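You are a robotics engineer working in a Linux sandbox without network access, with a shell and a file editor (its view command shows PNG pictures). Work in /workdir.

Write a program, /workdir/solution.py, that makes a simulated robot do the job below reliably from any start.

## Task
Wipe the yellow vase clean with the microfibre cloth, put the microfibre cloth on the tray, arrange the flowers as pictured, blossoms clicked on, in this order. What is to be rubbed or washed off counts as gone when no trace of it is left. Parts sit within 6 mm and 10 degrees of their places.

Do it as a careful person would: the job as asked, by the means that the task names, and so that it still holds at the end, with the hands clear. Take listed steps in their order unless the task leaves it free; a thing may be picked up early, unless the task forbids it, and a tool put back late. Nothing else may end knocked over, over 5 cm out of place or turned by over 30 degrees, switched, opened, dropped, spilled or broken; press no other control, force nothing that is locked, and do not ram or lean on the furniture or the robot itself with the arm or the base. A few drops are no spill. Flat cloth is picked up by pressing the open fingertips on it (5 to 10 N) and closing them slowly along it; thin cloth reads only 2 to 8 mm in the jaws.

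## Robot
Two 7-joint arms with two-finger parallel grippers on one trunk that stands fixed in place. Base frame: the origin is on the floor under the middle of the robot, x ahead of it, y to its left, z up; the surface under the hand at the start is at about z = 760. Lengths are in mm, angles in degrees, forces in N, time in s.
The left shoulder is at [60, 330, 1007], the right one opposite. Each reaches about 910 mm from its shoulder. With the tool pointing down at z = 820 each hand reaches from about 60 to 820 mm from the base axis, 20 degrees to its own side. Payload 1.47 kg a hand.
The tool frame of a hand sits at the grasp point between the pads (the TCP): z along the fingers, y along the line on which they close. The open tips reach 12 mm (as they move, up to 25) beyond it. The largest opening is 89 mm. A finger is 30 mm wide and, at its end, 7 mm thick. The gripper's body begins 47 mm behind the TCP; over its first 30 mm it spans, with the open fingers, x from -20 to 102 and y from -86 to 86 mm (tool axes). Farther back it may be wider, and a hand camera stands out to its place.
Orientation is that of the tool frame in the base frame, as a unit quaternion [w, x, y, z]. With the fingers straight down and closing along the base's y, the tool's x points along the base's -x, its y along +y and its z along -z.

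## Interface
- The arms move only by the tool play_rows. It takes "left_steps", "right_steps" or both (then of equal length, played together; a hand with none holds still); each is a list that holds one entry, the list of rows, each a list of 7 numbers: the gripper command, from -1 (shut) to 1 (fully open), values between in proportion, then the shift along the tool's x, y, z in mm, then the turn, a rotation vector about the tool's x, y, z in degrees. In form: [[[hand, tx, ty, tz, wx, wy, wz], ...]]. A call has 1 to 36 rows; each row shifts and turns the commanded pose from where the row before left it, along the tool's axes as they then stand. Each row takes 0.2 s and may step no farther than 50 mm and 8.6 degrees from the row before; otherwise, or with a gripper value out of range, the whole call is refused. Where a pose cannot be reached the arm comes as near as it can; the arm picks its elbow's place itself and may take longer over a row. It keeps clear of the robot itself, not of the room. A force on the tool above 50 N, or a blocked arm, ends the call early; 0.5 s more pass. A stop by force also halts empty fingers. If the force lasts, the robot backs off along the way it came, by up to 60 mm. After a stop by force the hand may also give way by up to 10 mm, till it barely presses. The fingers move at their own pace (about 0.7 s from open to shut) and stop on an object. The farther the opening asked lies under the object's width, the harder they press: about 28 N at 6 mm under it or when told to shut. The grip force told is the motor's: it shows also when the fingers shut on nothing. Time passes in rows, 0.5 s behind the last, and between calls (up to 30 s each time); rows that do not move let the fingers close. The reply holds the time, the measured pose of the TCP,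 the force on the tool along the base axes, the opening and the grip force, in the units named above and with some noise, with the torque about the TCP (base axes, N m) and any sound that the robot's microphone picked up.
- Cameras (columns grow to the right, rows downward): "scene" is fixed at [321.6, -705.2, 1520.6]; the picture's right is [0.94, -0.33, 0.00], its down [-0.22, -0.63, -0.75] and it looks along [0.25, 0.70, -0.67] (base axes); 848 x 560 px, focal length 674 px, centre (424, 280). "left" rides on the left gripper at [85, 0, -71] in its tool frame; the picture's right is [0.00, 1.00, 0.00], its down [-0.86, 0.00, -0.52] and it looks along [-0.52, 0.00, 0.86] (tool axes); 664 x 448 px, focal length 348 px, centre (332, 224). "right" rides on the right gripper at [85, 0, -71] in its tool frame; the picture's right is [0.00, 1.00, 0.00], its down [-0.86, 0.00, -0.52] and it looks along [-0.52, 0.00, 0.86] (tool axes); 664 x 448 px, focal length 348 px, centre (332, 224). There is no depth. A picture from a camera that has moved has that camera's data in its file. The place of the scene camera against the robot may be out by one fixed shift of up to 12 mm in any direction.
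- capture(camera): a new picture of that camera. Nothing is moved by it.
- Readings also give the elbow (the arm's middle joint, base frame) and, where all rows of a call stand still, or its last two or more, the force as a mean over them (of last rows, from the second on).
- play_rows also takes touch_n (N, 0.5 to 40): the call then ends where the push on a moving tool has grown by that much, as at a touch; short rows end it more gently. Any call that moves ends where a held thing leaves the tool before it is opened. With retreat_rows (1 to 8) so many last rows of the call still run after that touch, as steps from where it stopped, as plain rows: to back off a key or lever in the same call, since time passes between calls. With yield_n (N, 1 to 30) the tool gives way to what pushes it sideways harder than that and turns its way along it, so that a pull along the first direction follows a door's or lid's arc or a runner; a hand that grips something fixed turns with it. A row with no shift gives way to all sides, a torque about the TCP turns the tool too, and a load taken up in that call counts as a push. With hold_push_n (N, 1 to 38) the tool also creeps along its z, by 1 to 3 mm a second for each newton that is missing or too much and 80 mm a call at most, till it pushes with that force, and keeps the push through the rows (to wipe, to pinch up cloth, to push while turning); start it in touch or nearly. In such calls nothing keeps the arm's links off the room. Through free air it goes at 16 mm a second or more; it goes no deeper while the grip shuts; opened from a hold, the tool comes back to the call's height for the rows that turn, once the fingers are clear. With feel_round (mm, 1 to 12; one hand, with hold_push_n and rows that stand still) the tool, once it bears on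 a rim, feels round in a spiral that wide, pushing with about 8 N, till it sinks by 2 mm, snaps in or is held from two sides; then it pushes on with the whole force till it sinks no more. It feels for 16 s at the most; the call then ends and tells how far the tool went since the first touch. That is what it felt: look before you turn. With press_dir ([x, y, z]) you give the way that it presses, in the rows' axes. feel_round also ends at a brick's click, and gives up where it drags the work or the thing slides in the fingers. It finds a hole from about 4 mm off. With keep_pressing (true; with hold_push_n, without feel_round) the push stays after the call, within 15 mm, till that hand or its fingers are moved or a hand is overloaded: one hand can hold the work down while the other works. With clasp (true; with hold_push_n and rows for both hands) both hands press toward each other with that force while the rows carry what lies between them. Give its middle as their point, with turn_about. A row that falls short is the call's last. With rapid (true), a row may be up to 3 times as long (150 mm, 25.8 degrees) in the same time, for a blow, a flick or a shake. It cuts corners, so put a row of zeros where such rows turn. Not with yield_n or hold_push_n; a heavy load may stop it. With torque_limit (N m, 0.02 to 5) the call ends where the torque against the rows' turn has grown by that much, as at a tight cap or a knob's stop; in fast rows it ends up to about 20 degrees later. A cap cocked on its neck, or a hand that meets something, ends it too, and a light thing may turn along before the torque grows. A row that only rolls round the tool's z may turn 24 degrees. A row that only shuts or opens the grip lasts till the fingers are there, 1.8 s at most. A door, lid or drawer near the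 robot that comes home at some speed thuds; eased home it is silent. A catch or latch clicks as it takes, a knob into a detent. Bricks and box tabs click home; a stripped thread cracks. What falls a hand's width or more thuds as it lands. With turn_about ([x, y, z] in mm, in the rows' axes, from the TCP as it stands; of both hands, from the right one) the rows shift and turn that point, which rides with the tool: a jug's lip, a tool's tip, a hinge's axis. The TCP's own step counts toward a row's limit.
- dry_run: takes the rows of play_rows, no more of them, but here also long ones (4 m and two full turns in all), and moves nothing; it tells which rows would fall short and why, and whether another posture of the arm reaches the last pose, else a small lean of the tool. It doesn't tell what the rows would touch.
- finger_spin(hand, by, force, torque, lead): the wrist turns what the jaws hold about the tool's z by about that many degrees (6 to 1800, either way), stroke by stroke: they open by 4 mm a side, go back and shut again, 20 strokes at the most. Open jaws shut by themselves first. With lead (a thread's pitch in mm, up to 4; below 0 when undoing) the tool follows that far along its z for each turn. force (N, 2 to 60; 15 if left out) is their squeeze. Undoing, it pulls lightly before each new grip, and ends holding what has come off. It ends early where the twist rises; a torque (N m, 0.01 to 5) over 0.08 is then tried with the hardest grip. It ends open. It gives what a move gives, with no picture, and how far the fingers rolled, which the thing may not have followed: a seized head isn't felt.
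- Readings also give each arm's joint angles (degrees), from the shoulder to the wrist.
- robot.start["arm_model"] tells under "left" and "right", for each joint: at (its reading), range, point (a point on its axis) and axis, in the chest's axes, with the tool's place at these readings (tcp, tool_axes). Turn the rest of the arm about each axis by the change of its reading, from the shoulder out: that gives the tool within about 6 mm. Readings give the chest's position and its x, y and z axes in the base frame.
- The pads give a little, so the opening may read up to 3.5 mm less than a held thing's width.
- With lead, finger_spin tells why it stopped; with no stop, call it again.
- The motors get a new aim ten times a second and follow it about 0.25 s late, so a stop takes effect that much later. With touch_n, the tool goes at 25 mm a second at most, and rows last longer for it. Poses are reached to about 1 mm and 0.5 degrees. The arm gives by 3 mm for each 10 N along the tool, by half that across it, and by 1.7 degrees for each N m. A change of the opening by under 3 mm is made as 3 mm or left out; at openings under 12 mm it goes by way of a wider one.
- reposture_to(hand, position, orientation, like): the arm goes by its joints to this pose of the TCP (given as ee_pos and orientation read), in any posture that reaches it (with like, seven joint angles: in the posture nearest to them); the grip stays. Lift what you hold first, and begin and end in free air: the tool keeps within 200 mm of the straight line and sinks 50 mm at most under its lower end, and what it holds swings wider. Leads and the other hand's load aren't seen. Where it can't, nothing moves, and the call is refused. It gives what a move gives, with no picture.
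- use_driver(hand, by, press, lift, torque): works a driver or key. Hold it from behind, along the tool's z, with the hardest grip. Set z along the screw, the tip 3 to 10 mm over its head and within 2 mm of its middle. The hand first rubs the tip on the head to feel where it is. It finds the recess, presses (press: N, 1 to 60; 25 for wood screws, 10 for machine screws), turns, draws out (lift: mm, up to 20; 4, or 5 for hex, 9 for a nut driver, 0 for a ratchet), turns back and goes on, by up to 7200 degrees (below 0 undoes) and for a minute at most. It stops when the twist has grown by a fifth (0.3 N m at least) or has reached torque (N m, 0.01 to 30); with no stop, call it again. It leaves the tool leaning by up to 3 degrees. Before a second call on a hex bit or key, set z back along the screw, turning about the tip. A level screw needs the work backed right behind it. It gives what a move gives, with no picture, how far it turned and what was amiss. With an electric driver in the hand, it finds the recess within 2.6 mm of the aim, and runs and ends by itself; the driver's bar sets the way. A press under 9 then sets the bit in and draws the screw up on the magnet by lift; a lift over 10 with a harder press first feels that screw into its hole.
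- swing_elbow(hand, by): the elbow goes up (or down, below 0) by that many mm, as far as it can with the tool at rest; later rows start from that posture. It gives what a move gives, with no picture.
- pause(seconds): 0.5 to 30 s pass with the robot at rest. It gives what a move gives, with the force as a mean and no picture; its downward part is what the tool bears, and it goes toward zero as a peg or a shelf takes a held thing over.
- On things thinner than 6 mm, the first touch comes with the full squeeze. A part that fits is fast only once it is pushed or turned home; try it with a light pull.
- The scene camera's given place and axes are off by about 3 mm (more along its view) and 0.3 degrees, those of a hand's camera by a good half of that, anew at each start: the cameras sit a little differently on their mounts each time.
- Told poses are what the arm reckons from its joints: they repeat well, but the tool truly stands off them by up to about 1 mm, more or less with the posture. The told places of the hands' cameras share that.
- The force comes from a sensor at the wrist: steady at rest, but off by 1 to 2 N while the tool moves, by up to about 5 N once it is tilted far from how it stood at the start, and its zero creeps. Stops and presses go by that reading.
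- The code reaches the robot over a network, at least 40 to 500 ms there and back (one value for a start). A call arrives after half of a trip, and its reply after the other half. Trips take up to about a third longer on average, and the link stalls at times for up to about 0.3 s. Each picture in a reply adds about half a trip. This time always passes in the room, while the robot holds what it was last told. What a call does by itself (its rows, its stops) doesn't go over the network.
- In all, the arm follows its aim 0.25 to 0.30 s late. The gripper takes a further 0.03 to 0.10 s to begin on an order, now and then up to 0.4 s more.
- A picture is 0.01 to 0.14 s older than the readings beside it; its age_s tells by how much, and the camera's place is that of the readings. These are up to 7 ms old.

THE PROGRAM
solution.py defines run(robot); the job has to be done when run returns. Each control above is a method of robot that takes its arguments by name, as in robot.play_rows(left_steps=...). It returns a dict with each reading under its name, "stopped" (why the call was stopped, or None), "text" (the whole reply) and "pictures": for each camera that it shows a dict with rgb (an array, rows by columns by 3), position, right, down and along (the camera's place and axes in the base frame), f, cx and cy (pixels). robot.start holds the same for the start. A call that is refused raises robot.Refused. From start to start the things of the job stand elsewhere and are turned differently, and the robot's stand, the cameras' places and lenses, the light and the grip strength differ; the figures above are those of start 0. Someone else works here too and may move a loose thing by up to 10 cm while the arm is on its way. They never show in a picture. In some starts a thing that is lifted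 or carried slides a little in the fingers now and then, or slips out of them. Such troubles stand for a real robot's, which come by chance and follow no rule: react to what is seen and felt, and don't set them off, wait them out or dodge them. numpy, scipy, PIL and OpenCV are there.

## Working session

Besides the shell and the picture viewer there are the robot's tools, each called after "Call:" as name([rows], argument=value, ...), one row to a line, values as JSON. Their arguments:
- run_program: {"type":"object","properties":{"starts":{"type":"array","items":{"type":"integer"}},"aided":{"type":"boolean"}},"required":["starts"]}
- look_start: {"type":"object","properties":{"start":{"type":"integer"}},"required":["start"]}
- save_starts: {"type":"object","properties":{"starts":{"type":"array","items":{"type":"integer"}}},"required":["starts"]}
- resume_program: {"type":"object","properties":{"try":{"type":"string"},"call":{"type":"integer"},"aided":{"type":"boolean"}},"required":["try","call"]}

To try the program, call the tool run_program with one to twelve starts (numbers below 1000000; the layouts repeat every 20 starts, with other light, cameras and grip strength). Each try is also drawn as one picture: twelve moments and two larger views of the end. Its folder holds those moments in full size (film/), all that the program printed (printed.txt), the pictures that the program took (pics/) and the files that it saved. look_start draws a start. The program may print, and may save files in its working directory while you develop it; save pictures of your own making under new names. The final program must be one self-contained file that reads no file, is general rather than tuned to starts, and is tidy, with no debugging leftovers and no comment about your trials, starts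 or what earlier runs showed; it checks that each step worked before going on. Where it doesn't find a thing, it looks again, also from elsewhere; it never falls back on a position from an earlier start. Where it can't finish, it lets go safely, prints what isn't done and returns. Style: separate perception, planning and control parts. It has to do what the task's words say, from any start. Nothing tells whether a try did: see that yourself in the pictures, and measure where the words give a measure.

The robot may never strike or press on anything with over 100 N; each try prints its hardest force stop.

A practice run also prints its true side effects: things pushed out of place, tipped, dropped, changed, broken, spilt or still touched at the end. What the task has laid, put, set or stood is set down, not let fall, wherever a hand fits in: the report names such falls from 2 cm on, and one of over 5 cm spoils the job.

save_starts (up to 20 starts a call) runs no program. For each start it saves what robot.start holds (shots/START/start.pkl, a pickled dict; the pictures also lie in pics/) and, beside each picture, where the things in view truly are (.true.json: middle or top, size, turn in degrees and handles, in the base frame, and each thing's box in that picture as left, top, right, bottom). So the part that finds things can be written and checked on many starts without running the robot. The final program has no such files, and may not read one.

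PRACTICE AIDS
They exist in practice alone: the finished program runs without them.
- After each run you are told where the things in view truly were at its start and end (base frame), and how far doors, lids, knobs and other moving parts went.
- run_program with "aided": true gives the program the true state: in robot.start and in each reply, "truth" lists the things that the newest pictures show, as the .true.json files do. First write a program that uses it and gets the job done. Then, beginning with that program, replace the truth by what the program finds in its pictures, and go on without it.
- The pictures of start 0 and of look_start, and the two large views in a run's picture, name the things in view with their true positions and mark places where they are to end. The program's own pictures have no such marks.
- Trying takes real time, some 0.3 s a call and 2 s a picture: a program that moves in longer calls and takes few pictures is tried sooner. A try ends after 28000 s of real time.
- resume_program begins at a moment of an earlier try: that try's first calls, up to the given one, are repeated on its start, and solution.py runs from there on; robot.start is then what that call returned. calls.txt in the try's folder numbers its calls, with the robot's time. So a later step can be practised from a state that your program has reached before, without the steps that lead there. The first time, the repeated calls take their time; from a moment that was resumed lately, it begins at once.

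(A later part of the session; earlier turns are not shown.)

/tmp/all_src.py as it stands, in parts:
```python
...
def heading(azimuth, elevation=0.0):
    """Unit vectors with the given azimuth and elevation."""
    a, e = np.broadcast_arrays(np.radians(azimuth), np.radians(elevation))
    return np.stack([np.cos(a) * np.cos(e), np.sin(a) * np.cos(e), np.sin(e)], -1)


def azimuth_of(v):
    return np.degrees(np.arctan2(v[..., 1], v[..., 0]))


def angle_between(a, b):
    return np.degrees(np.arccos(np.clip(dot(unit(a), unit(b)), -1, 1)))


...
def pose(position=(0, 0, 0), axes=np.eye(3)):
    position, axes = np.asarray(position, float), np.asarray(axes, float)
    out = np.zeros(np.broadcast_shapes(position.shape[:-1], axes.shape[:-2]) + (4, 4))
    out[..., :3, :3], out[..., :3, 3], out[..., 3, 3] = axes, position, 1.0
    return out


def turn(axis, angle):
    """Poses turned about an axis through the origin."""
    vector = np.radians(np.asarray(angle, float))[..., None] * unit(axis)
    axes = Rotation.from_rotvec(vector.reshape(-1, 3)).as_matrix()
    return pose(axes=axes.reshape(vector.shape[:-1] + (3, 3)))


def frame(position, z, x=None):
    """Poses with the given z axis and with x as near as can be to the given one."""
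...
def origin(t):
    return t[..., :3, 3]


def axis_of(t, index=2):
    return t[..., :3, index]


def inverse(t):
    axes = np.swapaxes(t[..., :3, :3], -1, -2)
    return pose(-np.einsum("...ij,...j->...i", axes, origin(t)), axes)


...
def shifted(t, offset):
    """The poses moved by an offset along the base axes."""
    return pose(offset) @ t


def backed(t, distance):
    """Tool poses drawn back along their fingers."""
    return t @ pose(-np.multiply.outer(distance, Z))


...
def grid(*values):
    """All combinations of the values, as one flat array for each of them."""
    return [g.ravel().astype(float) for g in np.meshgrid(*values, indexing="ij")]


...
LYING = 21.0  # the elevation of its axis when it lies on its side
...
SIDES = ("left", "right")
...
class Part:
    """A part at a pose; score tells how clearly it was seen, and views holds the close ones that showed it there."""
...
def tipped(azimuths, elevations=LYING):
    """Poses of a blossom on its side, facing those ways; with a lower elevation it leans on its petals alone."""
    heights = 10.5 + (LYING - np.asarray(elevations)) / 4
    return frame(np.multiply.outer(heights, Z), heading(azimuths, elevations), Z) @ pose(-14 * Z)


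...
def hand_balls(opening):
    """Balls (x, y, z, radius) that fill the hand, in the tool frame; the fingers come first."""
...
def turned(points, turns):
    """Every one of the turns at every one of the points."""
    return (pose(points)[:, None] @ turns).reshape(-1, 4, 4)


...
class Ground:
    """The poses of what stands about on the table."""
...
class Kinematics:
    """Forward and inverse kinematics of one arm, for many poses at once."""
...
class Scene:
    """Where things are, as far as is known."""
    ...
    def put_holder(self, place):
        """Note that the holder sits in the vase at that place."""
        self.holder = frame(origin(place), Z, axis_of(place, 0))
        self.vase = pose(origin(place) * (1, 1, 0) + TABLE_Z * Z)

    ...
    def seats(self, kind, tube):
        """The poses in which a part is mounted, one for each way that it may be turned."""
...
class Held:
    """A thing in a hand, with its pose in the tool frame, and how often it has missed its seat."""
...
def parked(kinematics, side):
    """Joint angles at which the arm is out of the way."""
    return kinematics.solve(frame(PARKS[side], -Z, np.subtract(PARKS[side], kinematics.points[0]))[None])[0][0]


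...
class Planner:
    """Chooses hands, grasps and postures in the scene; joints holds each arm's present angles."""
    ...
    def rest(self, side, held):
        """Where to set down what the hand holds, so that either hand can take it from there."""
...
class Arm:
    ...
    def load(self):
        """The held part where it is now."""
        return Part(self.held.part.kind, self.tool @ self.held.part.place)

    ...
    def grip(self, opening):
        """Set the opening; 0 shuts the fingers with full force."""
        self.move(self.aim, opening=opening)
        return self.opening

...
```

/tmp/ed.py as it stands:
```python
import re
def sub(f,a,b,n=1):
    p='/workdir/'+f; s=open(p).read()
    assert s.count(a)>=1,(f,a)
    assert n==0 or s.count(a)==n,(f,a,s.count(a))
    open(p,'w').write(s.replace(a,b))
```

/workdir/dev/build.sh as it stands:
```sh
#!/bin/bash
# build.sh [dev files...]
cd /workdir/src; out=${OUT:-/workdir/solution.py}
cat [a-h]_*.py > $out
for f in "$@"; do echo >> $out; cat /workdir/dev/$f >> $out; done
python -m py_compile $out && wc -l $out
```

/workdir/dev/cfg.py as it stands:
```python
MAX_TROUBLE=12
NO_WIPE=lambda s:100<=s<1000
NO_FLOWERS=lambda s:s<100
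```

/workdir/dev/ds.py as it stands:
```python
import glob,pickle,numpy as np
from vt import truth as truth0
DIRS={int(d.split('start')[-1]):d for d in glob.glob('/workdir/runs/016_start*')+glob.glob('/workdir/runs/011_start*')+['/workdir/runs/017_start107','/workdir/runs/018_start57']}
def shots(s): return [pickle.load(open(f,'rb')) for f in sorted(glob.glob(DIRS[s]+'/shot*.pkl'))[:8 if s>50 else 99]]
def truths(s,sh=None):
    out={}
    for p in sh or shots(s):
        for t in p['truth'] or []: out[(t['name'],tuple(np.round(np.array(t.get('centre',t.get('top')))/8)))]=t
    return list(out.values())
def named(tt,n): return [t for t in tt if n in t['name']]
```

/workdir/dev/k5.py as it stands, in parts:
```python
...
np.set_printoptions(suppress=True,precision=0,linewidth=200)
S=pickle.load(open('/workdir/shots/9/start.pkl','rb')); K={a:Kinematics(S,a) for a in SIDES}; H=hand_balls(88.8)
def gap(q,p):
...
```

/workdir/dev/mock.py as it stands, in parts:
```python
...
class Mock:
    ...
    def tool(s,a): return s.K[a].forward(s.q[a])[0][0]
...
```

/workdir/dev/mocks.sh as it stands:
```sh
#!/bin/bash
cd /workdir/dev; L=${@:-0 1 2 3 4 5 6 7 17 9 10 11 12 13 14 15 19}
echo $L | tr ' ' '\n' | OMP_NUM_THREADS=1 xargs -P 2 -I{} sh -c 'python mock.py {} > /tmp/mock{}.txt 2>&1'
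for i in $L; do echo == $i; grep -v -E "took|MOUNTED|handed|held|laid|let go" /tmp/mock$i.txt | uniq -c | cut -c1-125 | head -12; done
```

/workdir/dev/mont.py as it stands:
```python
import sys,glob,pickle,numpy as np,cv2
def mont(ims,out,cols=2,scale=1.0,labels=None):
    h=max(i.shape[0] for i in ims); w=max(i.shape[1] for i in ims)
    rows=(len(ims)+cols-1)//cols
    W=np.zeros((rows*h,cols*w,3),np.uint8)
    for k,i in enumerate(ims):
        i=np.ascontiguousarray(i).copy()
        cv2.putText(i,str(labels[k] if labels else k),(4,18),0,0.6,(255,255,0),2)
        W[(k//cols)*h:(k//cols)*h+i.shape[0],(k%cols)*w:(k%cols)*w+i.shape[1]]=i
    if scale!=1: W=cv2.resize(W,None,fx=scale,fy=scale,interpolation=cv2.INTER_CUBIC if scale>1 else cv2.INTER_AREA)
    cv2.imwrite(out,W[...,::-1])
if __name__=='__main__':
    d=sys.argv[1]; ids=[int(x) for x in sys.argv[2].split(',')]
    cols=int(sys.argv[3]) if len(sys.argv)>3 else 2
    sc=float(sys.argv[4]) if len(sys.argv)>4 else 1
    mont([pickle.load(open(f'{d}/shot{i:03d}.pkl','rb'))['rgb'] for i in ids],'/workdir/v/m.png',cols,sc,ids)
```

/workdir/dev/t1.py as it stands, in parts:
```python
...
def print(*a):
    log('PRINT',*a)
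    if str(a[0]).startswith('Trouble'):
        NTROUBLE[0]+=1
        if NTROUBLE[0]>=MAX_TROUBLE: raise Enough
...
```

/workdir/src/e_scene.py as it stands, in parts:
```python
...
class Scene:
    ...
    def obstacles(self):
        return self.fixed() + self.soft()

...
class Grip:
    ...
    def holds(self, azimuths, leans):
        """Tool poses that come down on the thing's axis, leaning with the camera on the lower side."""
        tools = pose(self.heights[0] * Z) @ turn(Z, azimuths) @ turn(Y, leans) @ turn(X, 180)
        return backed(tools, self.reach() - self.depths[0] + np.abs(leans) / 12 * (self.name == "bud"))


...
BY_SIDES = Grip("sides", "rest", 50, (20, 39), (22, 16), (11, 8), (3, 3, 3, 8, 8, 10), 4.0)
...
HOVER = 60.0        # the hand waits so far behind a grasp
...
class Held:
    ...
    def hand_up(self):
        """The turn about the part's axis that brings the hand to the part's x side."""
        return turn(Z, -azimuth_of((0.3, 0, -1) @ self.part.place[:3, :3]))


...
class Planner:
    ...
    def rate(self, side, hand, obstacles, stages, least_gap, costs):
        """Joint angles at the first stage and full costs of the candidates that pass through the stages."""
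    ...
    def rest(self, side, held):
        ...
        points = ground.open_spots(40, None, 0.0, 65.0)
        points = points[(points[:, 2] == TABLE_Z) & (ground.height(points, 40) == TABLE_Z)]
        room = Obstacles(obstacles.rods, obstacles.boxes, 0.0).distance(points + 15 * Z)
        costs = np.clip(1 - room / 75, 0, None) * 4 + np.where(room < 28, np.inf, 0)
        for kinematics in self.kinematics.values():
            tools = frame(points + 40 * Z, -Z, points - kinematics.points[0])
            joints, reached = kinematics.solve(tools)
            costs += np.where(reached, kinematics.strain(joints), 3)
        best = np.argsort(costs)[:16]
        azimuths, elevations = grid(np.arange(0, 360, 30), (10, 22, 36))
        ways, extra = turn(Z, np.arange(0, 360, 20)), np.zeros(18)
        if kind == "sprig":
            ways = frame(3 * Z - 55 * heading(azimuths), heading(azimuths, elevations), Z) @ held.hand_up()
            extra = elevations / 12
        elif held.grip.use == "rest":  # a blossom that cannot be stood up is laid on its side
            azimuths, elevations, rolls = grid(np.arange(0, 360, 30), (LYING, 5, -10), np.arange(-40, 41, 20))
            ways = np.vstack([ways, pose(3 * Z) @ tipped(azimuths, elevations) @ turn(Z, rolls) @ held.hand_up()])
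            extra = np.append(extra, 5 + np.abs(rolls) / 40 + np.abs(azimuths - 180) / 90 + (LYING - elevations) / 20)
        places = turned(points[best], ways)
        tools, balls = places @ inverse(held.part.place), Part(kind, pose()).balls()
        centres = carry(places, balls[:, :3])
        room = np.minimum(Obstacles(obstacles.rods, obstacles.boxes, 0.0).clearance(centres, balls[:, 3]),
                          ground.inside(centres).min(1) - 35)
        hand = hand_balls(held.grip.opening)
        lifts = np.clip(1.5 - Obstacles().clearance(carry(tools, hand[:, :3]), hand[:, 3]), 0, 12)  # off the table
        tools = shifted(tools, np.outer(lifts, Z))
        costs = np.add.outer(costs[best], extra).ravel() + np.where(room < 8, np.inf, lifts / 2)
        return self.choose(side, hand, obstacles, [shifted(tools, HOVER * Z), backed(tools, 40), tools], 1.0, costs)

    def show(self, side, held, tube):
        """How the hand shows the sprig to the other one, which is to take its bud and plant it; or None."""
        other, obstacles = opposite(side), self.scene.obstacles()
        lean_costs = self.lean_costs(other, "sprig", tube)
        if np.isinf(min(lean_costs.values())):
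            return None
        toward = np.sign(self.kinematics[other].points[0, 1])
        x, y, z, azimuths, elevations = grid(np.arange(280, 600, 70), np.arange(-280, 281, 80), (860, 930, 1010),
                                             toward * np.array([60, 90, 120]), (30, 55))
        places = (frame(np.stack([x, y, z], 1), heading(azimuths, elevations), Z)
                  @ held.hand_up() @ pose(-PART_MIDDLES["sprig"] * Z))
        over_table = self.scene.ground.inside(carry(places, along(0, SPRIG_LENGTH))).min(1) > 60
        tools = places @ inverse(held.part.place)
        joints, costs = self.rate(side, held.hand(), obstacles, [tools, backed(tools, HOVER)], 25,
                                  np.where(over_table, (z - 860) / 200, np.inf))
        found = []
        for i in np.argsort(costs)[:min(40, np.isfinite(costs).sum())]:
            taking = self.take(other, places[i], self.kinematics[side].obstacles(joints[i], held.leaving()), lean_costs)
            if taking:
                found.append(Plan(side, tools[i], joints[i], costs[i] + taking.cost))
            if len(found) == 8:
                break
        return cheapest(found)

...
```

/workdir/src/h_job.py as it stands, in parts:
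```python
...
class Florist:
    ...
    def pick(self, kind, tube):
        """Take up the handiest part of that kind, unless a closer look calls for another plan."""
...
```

```bash
cd /workdir; grep -E "white" /tmp/mock9.txt | cut -c1-150 | head -8; python - <<'E'
import pickle
D=pickle.load(open('/workdir/v/scene9.pkl','rb')); print(D['vase'][:3,3],{k:v[:2,3].round() for k,v in D['ground'].items()})
E
sed -n 1,245p src/d_plan.py
```

```text
adding white
 616.4 took white foot left [ 354.4 -255.8  798.3] tool tilt 50.0 to axis 130.0 q [ 43.  43.  20. 120.  -4. -28. -15.]
 626.8 set down white [413.6 300.  781.2] tilt 100.0
 642.8 took white petals left [397.  300.  787.8] tool tilt 20.0 to axis 89.0 q [  4.   9.   0. 138.   2.  54.   3.]
 649.7 set down white [413.1 299.7 768. ] tilt 69.0
 663.8 took white petals left [397.2 299.7 787.8] tool tilt 20.0 to axis 89.0 q [  4.   9.   0. 137.   2.  54.   3.]
 670.7 set down white [413.1 299.7 768. ] tilt 69.0
 685.0 took white petals left [397.2 299.7 787.8] tool tilt 20.0 to axis 89.0 q [  4.   9.   0. 137.   2.  54.   3.]
[382.02862447 161.55969402 760.        ] {'table': array([ 185., -460.]), 'stand': array([392., -93.]), 'tray': array([661., 164.]), 'leaflet': array([ 688., -223.]), 'bottle': array([778., 224.])}
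# =============================================================================
# Planning: kinematics, clearance and paths
# =============================================================================
class Kinematics:
    """Forward and inverse kinematics of one arm, for many poses at once."""

    LEVER = 300.0  # weighs turns against shifts

    def __init__(self, start, side):
        model, chest = start["arm_model"][side], np.array(start["chest position"], float)
        self.rest = np.array(model["at"], float)
        self.limits = np.array(model["range"], float) + (6, -6)
        self.limits[3] = (32, 166)
        self.points = np.array(model["point"], float) + chest
        self.axes = unit(model["axis"])
        tool_axes = Rotation.from_matrix(np.array(model["tool_axes"], float).T).as_matrix()
        self.tool = pose(np.array(model["tcp"], float) + chest, tool_axes)
        self.skew = np.array([np.cross(np.eye(3), a) for a in self.axes])

    def forward(self, joints):
        """Tool poses, and a point on each joint's axis with that axis."""
        angles = np.radians(np.atleast_2d(joints) - self.rest)[..., None, None]
        count = len(angles)
        rotation, shift = np.tile(np.eye(3), (count, 1, 1)), np.zeros((count, 3))
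        points, axes = np.empty((count, 7, 3)), np.empty((count, 7, 3))
        for i, skew in enumerate(self.skew):
            points[:, i], axes[:, i] = rotation @ self.points[i] + shift, rotation @ self.axes[i]
            rotation = rotation @ (np.eye(3) + np.sin(angles[:, i]) * skew
                                   + (1 - np.cos(angles[:, i])) * (skew @ skew))
            shift = points[:, i] - rotation @ self.points[i]
        return pose(shift, rotation) @ self.tool, points, axes

    def _error(self, joints, goals):
        tool, points, axes = self.forward(joints)
        r = goals[..., :3, :3] @ tool[:, :3, :3].transpose(0, 2, 1)
        sine = (r[:, (2, 0, 1), (1, 2, 0)] - r[:, (1, 2, 0), (2, 0, 1)]) / 2
        angle = np.arctan2(norm(sine), (np.trace(r, axis1=1, axis2=2) - 1) / 2)
        error = np.hstack([(origin(goals) - origin(tool)) / self.LEVER, unit(sine) * angle[:, None]])
        levers = np.cross(axes, origin(tool)[:, None] - points) / self.LEVER
        return error, np.concatenate([levers, axes], 2).transpose(0, 2, 1)

    def follow(self, joints, goals, rounds=5, relax=0):
        """Joint angles near the given ones that reach the goals, and whether they do.

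        During the first `relax` rounds the elbow and wrist also drift to an easy posture.
        """
        joints = np.array(np.atleast_2d(joints), float)
        for i in range(rounds):
            error, jacobian = self._error(joints, goals)
            wish = np.radians(joints) * (0, 0, -0.4, 0, -0.2, 0, 0) * (i < relax)
            square = jacobian @ jacobian.transpose(0, 2, 1) + 4e-4 * np.eye(6)
            rest = error[..., None] - jacobian @ wish[..., None]
            step = np.degrees((jacobian.transpose(0, 2, 1) @ np.linalg.solve(square, rest))[..., 0] + wish)
            joints += step * np.minimum(1, 30 / np.maximum(np.abs(step).max(1), 1e-9))[:, None]
            if relax:
                joints[:, 6] = wrap(joints[:, 6])
            joints[:, :6] = np.clip(joints[:, :6], self.limits[:6, 0], self.limits[:6, 1])
        reached = norm(self._error(joints, goals)[0]) * self.LEVER < 1.0
        return joints, reached & (np.abs(joints[:, 6]) < self.limits[6, 1])

    def solve(self, goals):
        """Elbow-up joint angles for the goals, and whether they reach them."""
        wrist = carry(goals, -250.0 * Z) - self.points[0]
        joints = np.tile([0.0, -5.0, 0.0, 110.0, 0.0, 65.0, 0.0], (len(goals), 1))
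        joints[:, 0] = azimuth_of(wrist) * np.sign(self.axes[0, 2])
        tool, _, axes = self.forward(joints)
        x_now, x_goal = axis_of(tool, 0), axis_of(goals, 0)
        joints[:, 6] = np.degrees(np.arctan2(dot(np.cross(x_now, x_goal), axes[:, 6]), dot(x_now, x_goal)))
        return self.follow(joints, goals, rounds=18, relax=12)

    def strain(self, joints):
        """How awkward the postures are: 0 is easy, 1 is near some limit."""
        size = np.abs(joints)
        terms = [(size[:, 2] / 70) ** 2, (size[:, 4] / 110) ** 2, (size[:, 6] / 170) ** 8,
                 np.clip((58 - joints[:, 3]) / 24, 0, 1) ** 2, np.clip((joints[:, 3] - 150) / 16, 0, 1) ** 2,
                 np.clip(1 - size[:, 5] / 20, 0, 1) * (0.2 + size[:, 4] / 60)]
        return np.sum(terms, axis=0)

    def balls(self, joints, hand):
        """Centres and radii of balls that fill the hand (given in the tool frame) and the arm."""
        tool, points, axes = self.forward(joints)
        shoulder, elbow, wrist = points[:, 0], points[:, 3], points[:, 4]
        forearm = axes[:, 4] * np.sign(dot(axes[:, 4], elbow - wrist))[:, None]
        links = [wrist + d * forearm for d in (0, 70, 140, 210, 280)]
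        links += [elbow + share * (shoulder - elbow) for share in (0, 0.33, 0.66, 1)]
        radii = (72, 62, 62, 62, 66, 95, 85, 85, 105)
        centres = np.concatenate([carry(tool, hand[:, :3]), np.stack(links, 1)], 1)
        return centres, np.concatenate([hand[:, 3], radii])

    def obstacles(self, joints, hand, margin=0.0):
        """The arm as the other one has to keep clear of it; its own guard wants more room around the shoulder."""
        centres, radii = self.balls(joints, hand)
        balls = zip(centres.reshape(-1, 3), np.tile(radii + margin, len(centres)))
        column = (self.points[0] - 250 * Z, self.points[0] + 80 * Z, 140.0)
        return Obstacles([column, *((centre, centre, radius) for centre, radius in balls)])


class Obstacles:
    """The table top with rods (two ends, radius) and boxes (pose, half sizes) on it."""

    def __init__(self, rods=(), boxes=(), floor=TABLE_Z):
        self.rods, self.boxes, self.floor = list(rods), list(boxes), floor

    def __add__(self, other):
        return Obstacles(self.rods + other.rods, self.boxes + other.boxes, max(self.floor, other.floor))

    def near(self, point, radius):
        """Those of the obstacles that come so near to the point."""
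        rods = [(a, b, r) for a, b, r in self.rods if norm(point - (a + b) / 2) < radius + r + norm(b - a) / 2]
        boxes = [box for box in self.boxes if Obstacles(boxes=[box], floor=0.0).distance(point) < radius]
        return Obstacles(rods, boxes, self.floor)

    def distance(self, points):
        """Distance of each point from the nearest surface."""
        flat = points.reshape(-1, 3).astype(np.float32)
        least = flat[:, 2] - self.floor
        if self.rods:
            starts, ends, radii = (np.array(v, np.float32) for v in zip(*self.rods))
            spans = ends - starts
            lengths = np.maximum(dot(spans, spans), 1e-6)
            centre = flat.mean(0)
            starts = starts - centre
            for i in range(0, len(flat), 8000):
                part = flat[i:i + 8000] - centre
                along = part @ spans.T - dot(starts, spans)
                share = np.clip(along / lengths, 0, 1)
                square = (dot(part, part)[:, None] - 2 * part @ starts.T + dot(starts, starts)
                          - share * (2 * along - share * lengths))
                gaps = np.sqrt(np.maximum(square, 0)) - radii
                least[i:i + 8000] = np.minimum(least[i:i + 8000], gaps.min(1))
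        for place, half in self.boxes:
            excess = np.abs(carry(inverse(place), flat)) - half
            least = np.minimum(least, norm(np.maximum(excess, 0)) + np.minimum(excess.max(1), 0))
        return least.reshape(points.shape[:-1])

    def clearance(self, centres, radii):
        """The least gap around each set of balls."""
        return (self.distance(centres) - radii).min(-1)


@dataclass
class Reach:
    """What one arm can do among the obstacles, with the hand as it is (balls in the tool frame)."""
    kinematics: Kinematics
    hand: np.ndarray
    obstacles: Obstacles

    def hand_gap(self, tools):
        return self.obstacles.clearance(carry(tools, self.hand[:, :3]), self.hand[:, 3])

    def gap(self, joints):
        return self.obstacles.clearance(*self.kinematics.balls(joints, self.hand))

    def rate(self, stages, least_gap, joints=None):
        """Judge candidates that pass through the stacks of tool poses in turn.

        Returns the joint angles at the first stage and the worst strain on the way,
        which is infinite where a candidate does not work.
        """
        first, strain = np.zeros((len(stages[0]), 7)), np.full(len(stages[0]), np.inf)
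        alive = np.arange(len(strain))
        for stage in reversed(stages):
            if len(alive):
                alive = alive[self.hand_gap(stage[alive]) >= least_gap]
        if not len(alive):
            return first, strain
        if joints is None:
            joints, good = self.kinematics.solve(stages[0][alive])
        else:
            joints, good = self.kinematics.follow(np.tile(joints, (len(alive), 1)), stages[0][alive], 8)
        first[alive], worst = joints, self.kinematics.strain(joints)
        for stage in stages[1:]:
            before = joints
            joints, reached = self.kinematics.follow(joints, stage[alive])
            good &= reached & (np.abs(joints - before).max(1) < 35)
            worst = np.maximum(worst, self.kinematics.strain(joints))
        if good.any():
            good[good] = np.minimum(self.gap(joints[good]), self.gap(first[alive[good]])) >= least_gap - 0.2
        strain[alive[good]] = worst[good]
        return first, strain

    def _waypoints(self, start, goal):
        """Postures above and around the two ends, and high ones between them."""
        nodes = []
        for joints in (start, goal):
            tool = self.kinematics.forward(joints)[0][0]
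            inward = unit((self.kinematics.points[0] - origin(tool)) * (1, 1, 0))
            up, back, side = grid((0, 60, 130, 220, 320), (-80, 0, 80, 170), (-120, 0, 120))
            offsets = up[:, None] * Z + back[:, None] * inward + side[:, None] * np.cross(Z, inward)
            tools = np.vstack([shifted(tool, offsets), backed(tool, np.array([40.0, 90.0, 150.0]))])
            found, good = self.kinematics.follow(np.tile(joints, (len(tools), 1)), tools, 8)
            nodes += list(found[good])
        for joints in np.linspace(start, goal, 4):
            nodes += [(joints[0], shoulder, 0, elbow, 0, wrist, joints[6])
                      for shoulder, elbow, wrist in ((-30, 120, 90), (-15, 95, 100), (0, 70, 95), (-15, 110, 55))]
        return np.array(nodes)

    def path(self, start, goal, margin, shun=None):
        """Joint angles to pass through from start to goal, keeping the margin where the ends allow; or None.

        shun tells of points whether the hand had better not stop there.
        """
        ends, weights = np.array([start, goal]), np.array([1, 1, 1, 0.8, 0.5, 0.5, 0.3])
        end_tools, end_gaps = self.kinematics.forward(ends)[0], self.gap(ends)

        def snag(a, b):
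            """The posture between the two that lacks the most room, or None."""
            way = np.linspace(a, b, int(np.abs(a - b) @ weights / 2.5) + 3)
            for joints in (way[::5], way):
                away = norm(origin(self.kinematics.forward(joints)[0])[:, None] - origin(end_tools))
                need = np.minimum(margin, (end_gaps - 3 + np.maximum(0.15, 0.15 - end_gaps / 40) * away).min(1))
                lack = need - self.gap(joints)
                if lack.max() > 0:
                    return joints[lack.argmax()]
            return None

        if snag(start, goal) is None:
            return [goal]
        nodes = self._waypoints(start, goal)
        nodes = np.vstack([ends, nodes[self.gap(nodes) >= margin]])
        spans = (nodes - nodes[:, None]) * weights
        lengths, checked = norm(spans) + 15, np.zeros(spans.shape[:2], bool)
        if shun:
            lengths += 150 * shun(origin(self.kinematics.forward(nodes)[0]))
        for _ in range(500):
            distance, before = csgraph.dijkstra(lengths, indices=0, return_predecessors=True)
            if not np.isfinite(distance[1]):
                break
            route = [1]
            while route[0]:
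                route.insert(0, before[route[0]])
            for a, b in zip(route, route[1:]):
                blocked = None if checked[a, b] else snag(nodes[a], nodes[b])
                checked[a, b] = True
                if blocked is not None:  # steps that pass near the snag become dearer too
                    to_snag = ((blocked - nodes) * weights)[:, None]
                    share = np.clip(dot(to_snag, spans) / (dot(spans, spans) + 1e-9), 0, 1)
                    lengths[(norm(to_snag - share[..., None] * spans) < 10) & ~checked] += 30
                    lengths[a, b] = 0
                    break
            else:
                return list(nodes[route[1:]])
        return None
```

```bash
cd /workdir/dev; cat > /tmp/x9.py <<'E'
from pv import *
np.set_printoptions(suppress=True,precision=1,linewidth=200)
D=pickle.load(open('/workdir/v/scene9.pkl','rb')); start=pickle.load(open('/workdir/shots/9/start.pkl','rb'))
K={a:Kinematics(start,a) for a in SIDES}; J={a:parked(K[a],a) for a in SIDES}
sc=Scene(Ground(**D['ground']),D['vase']); sc.put_holder(pose(origin(D['vase'])+122*Z)@turn(Z,45))
for k in range(5): sc.sprigs[k]=inverse(sc.holder)@sc.seats('sprig',k)[0]
P=Planner(sc,K,J)
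for xy in ((413,300),(400,-260),(300,-300)):
  for az in range(0,360,60):
    p=Part('white',pose((*xy,760))@tipped(float(az))); sc.loose=[p]
    pl=P.pick([p],0)
    if pl is None: print(xy,az,None); continue
    h=Held(Part('white',inverse(pl.tool)@p.place),pl.grip); sc.loose=[]
    r=P.rest(pl.side,h); T=r.tool@h.part.place
    print(xy,az,pl.side,pl.grip.name,'%.1f'%pl.cost,'ang %.0f'%angle_between(axis_of(pl.tool),-axis_of(p.place)),pl.joints.round(),'-> %.1f'%r.cost,origin(T).round(),'tilt %.0f az %.0f'%(angle_between(axis_of(T),Z),azimuth_of(axis_of(T))))
E
cp /tmp/x9.py x9.py; python x9.py
```

```text
(413, 300) 0 left sides 5.5 ang 49 [  4.  10.   0. 125.   1.  66.   3.] -> 1.1 [ 400. -300.  760.] tilt 0 az 116
(413, 300) 60 left sides 5.6 ang 49 [ -8.   1.   0. 137.  19.  56.  39.] -> 1.1 [ 400. -300.  760.] tilt 0 az 128
(413, 300) 120 left sides 6.2 ang 49 [ -0. -18.  -7. 160.  30.  33.  88.] -> 1.1 [ 400. -300.  760.] tilt 0 az -95
(413, 300) 180 left sides 8.3 ang 69 [  5. -12.  -0. 152.   0.  40.   5.] -> 6.0 [413. 300. 768.] tilt 69 az 180
(413, 300) 240 left sides 8.3 ang 69 [  6. -11.  -0. 151.   0.  40.  66.] -> 6.0 [413. 300. 768.] tilt 69 az 180
(413, 300) 300 left sides 8.3 ang 69 [  6. -10.   0. 149.   0.  40. -54.] -> 6.1 [400. 300. 769.] tilt 0 az -25
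(400, -260) 0 right sides 5.5 ang 49 [  9.   8.   0. 126.   3.  65.   7.] -> 1.7 [ 400. -300.  760.] tilt 0 az -78
(400, -260) 60 right sides 5.6 ang 49 [ 22.   4.  -0. 133. -14.  60. -29.] -> 1.7 [ 400. -300.  760.] tilt 0 az -54
(400, -260) 120 right sides 5.9 ang 49 [ 22. -13.   5. 155. -29.  41. -71.] -> 1.7 [ 400. -300.  760.] tilt 0 az 74
(400, -260) 180 left sides 5.9 ang 49 [  73.   40.   -7.   84.  -18.   50. -101.] -> 1.1 [ 400. -300.  760.] tilt 0 az 116
(400, -260) 240 right sides 6.5 ang 49 [  9. -22.  -9. 164.  28.  30.  96.] -> 1.7 [ 400. -300.  760.] tilt 0 az 87
(400, -260) 300 right sides 5.6 ang 49 [ -2.  -2.  -0. 140.  21.  54.  43.] -> 1.7 [ 400. -300.  760.] tilt 0 az -107
(300, -300) 0 right sides 5.6 ang 49 [  5. -10.  -0. 148.   2.  62.   4.] -> 1.7 [ 400. -300.  760.] tilt 0 az -78
(300, -300) 60 left sides 5.9 ang 49 [ 57.  36.   7.  92.  19.  43. 110.] -> 1.1 [ 400. -300.  760.] tilt 0 az 128
(300, -300) 120 left sides 6.9 ang 49 [  72.   29.   -2.  105.   -5.   26. -165.] -> 1.1 [ 400. -300.  760.] tilt 0 az -95
(300, -300) 180 left sides 8.5 ang 69 [70. 48.  0. 67.  0. 65. 70.] -> 6.0 [413. 300. 768.] tilt 69 az 180
(300, -300) 240 left sides 8.5 ang 69 [ 70.  50.   0.  63.   0.  67. -50.] -> 6.1 [400. 300. 769.] tilt 0 az -100
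(300, -300) 300 right sides 6.1 ang 29 [-22.  -0.  -0. 144.  25.  71.  22.] -> 1.4 [ 400. -300.  760.] tilt 0 az 105
```

```bash
cd /workdir; python - <<'E'
exec(open('/tmp/ed.py').read())
sub('src/e_scene.py','''        elif held.grip.use == "rest":  # a blossom that cannot be stood up is laid on its side
            azimuths, elevations, rolls = grid(np.arange(0, 360, 30), (LYING, 5, -10), np.arange(-40, 41, 20))''','''        elif held.grip.use == "rest":  # a blossom that cannot be stood up is laid on its side, best facing ahead
            azimuths, elevations, rolls = grid(np.arange(-180, 180, 30), (LYING, 5, -10), np.arange(-40, 41, 20))''')
sub('src/e_scene.py','np.abs(azimuths - 180) / 90','np.abs(azimuths) / 50')
E
cd dev; python x9.py | grep -v "ang 49"; cd ..;  time UP=1 dev/mocks.sh 9 12
```

```text
(413, 300) 180 left sides 8.3 ang 69 [  5. -12.  -0. 152.   0.  40.   5.] -> 6.3 [ 347. -300.  768.] tilt 69 az -0
(413, 300) 240 left sides 8.3 ang 69 [  6. -11.  -0. 151.   0.  40.  66.] -> 6.3 [ 347. -300.  768.] tilt 69 az 0
(413, 300) 300 left sides 8.3 ang 69 [  6. -10.   0. 149.   0.  40. -54.] -> 5.9 [387. 300. 768.] tilt 69 az 0
(300, -300) 180 left sides 8.5 ang 69 [70. 48.  0. 67.  0. 65. 70.] -> 6.3 [ 347. -300.  768.] tilt 69 az -0
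(300, -300) 240 left sides 8.5 ang 69 [ 70.  50.   0.  63.   0.  67. -50.] -> 5.9 [387. 300. 768.] tilt 69 az 0
(300, -300) 300 right sides 6.1 ang 29 [-22.  -0.  -0. 144.  25.  71.  22.] -> 1.4 [ 400. -300.  760.] tilt 0 az 105
== 9
      1 adding white
      1  626.8 set down white [ 426.4 -260.   781.2] tilt 100.0
      1  666.7 set down white [ 399.4 -300.1  761.2] tilt 0.0
      1  839.8 set down pink [266.2 100.8 780.6] tilt 100.0
      1  862.6 set down pink [267.5  99.5 767.7] tilt 69.0
      1  884.4 set down pink [267.5  99.5 767.7] tilt 69.0
      1  906.2 set down pink [267.5  99.5 767.7] tilt 69.0
      1  928.0 set down pink [267.5  99.5 767.7] tilt 69.0
      1  949.7 set down pink [267.5  99.5 767.7] tilt 69.0
      1  971.5 set down pink [267.5  99.5 767.7] tilt 69.0
      1  993.3 set down pink [267.5  99.5 767.7] tilt 69.0
      1 1015.1 set down pink [267.5  99.5 767.7] tilt 69.0
== 12
      1  461.5 set down sprig [467.5 147.6 764.6] tilt 80.0
      1  661.2 set down white [427.6  93.5 780.6] tilt 100.0
      1  691.5 set down white [440.4  99.6 761.2] tilt 0.0
      1  820.5 set down pink [520.1 139.8 761.4] tilt 0.0
      1  890.7 set down pink [427.6  93.5 780.6] tilt 100.0
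      1  922.0 set down pink [440.4  99.6 761.2] tilt 0.0
      1 1007.0 set down pink [466.  220.2 779.3] tilt 100.0
      1 1045.1 set down pink [439.4 -60.4 761. ] tilt 0.0
      1 Done.
      1 1115.3 END layout 12 mounted 11 dirty False calls 616 pics 232 cpu 68.5 {'path': (118, 5.8, 0.3), 'view': (18, 1.5, 0
real	2m30.440s
user	3m33.612s
sys	0m4.378s
```

```bash
cd /workdir; python - <<'E'
s=open('/workdir/src/e_scene.py').read()
a=s.index('        best = np.argsort(costs)[:16]'); b=s.index('        tools, balls = places @ inverse(held.part.place)')
s=s[:a]+'''        best = np.argsort(costs)[:16]
        ways, extra = self._rests(held, points[best])
        places = turned(points[best], ways)
'''+s[b:]
s=s.replace("costs = np.add.outer(costs[best], extra).ravel() + np.where","costs = (costs[best, None] + extra).ravel() + np.where")
s=s.replace('''    def show(self, side, held, tube):''','''    def _rests(self, held, points):
        """The ways in which the held part can be set on the table, and what each of them costs at the points."""
        if held.part.kind == "sprig":
            azimuths, elevations = grid(np.arange(0, 360, 30), (10, 22, 36))
            ways = frame(3 * Z - 55 * heading(azimuths), heading(azimuths, elevations), Z)
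            return ways @ held.hand_up(), elevations / 12
        upright = turn(Z, np.arange(0, 360, 20))
        if held.grip.use == "mount":
            return upright, np.zeros(len(upright))
        # A blossom that cannot be stood up is laid so that a hand can come at it from the side of its petals.
        azimuths, elevations, rolls = grid(np.arange(0, 360, 30), (LYING, 5, -10), np.arange(-40, 41, 20))
        tools = shifted(turned(points, tipped(azimuths)) @ BY_SIDES.holds(180, LYING - 70), 8 * Z)
        onward = np.min([self.rate(side, hand_balls(BY_SIDES.opening), self.scene.obstacles(),
                                   [backed(tools, HOVER), tools], 1.0, np.zeros(len(tools)))[1] for side in SIDES], 0)
        costs = 4 + np.abs(rolls) / 40 + (LYING - elevations) / 20 + np.minimum(onward, 5).reshape(len(points), -1)
        lying = pose(3 * Z) @ tipped(azimuths, elevations) @ turn(Z, rolls) @ held.hand_up()
        return np.vstack([upright, lying]), np.pad(costs, ((0, 0), (len(upright), 0)))

    def show(self, side, held, tube):''')
open('/workdir/src/e_scene.py','w').write(s)
E
cd dev; python x9.py | grep -v "ang 49"; cd ..;  time UP=1 dev/mocks.sh 9 3
```

```text
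(413, 300) 180 left sides 8.3 ang 69 [  5. -12.  -0. 152.   0.  40.   5.] -> 5.4 [ 353. -311.  768.] tilt 69 az 60
(413, 300) 240 left sides 8.3 ang 69 [  6. -11.  -0. 151.   0.  40.  66.] -> 5.4 [ 353. -311.  768.] tilt 69 az 60
(413, 300) 300 left sides 8.3 ang 69 [  6. -10.   0. 149.   0.  40. -54.] -> 5.1 [387. 300. 768.] tilt 69 az 0
(300, -300) 180 left sides 8.5 ang 69 [70. 48.  0. 67.  0. 65. 70.] -> 5.4 [ 353. -311.  768.] tilt 69 az 60
(300, -300) 240 left sides 8.5 ang 69 [ 70.  50.   0.  63.   0.  67. -50.] -> 5.1 [387. 300. 768.] tilt 69 az 0
(300, -300) 300 right sides 6.1 ang 29 [-22.  -0.  -0. 144.  25.  71.  22.] -> 1.4 [ 400. -300.  760.] tilt 0 az 105
== 9
      1 adding white
      1  627.0 set down white [ 388.2 -293.2  781.2] tilt 100.0
      1  659.3 set down white [ 399.8 -300.2  761.4] tilt 0.0
      1  830.3 set down pink [ 400.8 -286.2  780.6] tilt 100.0
      1  857.9 set down pink [ 400.5 -300.3  761.2] tilt 0.0
      1  927.9 set down pink [ 413.9 -300.1  778.8] tilt 100.0
      1  966.6 set down pink [ 400.3 -300.   761.5] tilt 0.0
      1 Done.
      1 1036.1 END layout 9 mounted 11 dirty False calls 563 pics 227 cpu 80.9 {'path': (114, 3.3, 0.1), 'view': (18, 1.5, 0.
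== 3
      1  639.6 set down white [411.6 172.9 778.9] tilt 100.0
      1  682.8 set down white [400.  219.9 761.2] tilt 0.0
      1  765.6 set down pink [399.8 140.4 761.3] tilt 0.0
      1  845.3 set down pink [353.3  88.1 780.6] tilt 100.0
      1  874.8 set down pink [360.4 100.  761. ] tilt 0.0
      1  954.1 set down pink [353.8  88.8 768. ] tilt 69.0
      1  990.7 set down pink [400.4 219.9 761.1] tilt 0.0
      1 1065.9 set down pink [466.3 220.4 781.6] tilt 100.0
      1 1101.9 set down pink [479.6 140.  761.4] tilt 0.0
      1 Done.
      1 1174.7 END layout 3 mounted 11 dirty False calls 647 pics 241 cpu 114.0 {'path': (123, 6.6, 0.3), 'view': (18, 1.7, 0
real	1m54.748s
user	3m7.445s
sys	0m3.673s
```

```bash
cd /workdir; dev/build.sh dbg.py cfg.py t1.py; df -h /workdir | tail -1; du -sh runs
```

```text
2722 /workdir/solution.py
/dev/vda        252G  7.7G   74G  10% /
6.1G	runs
```

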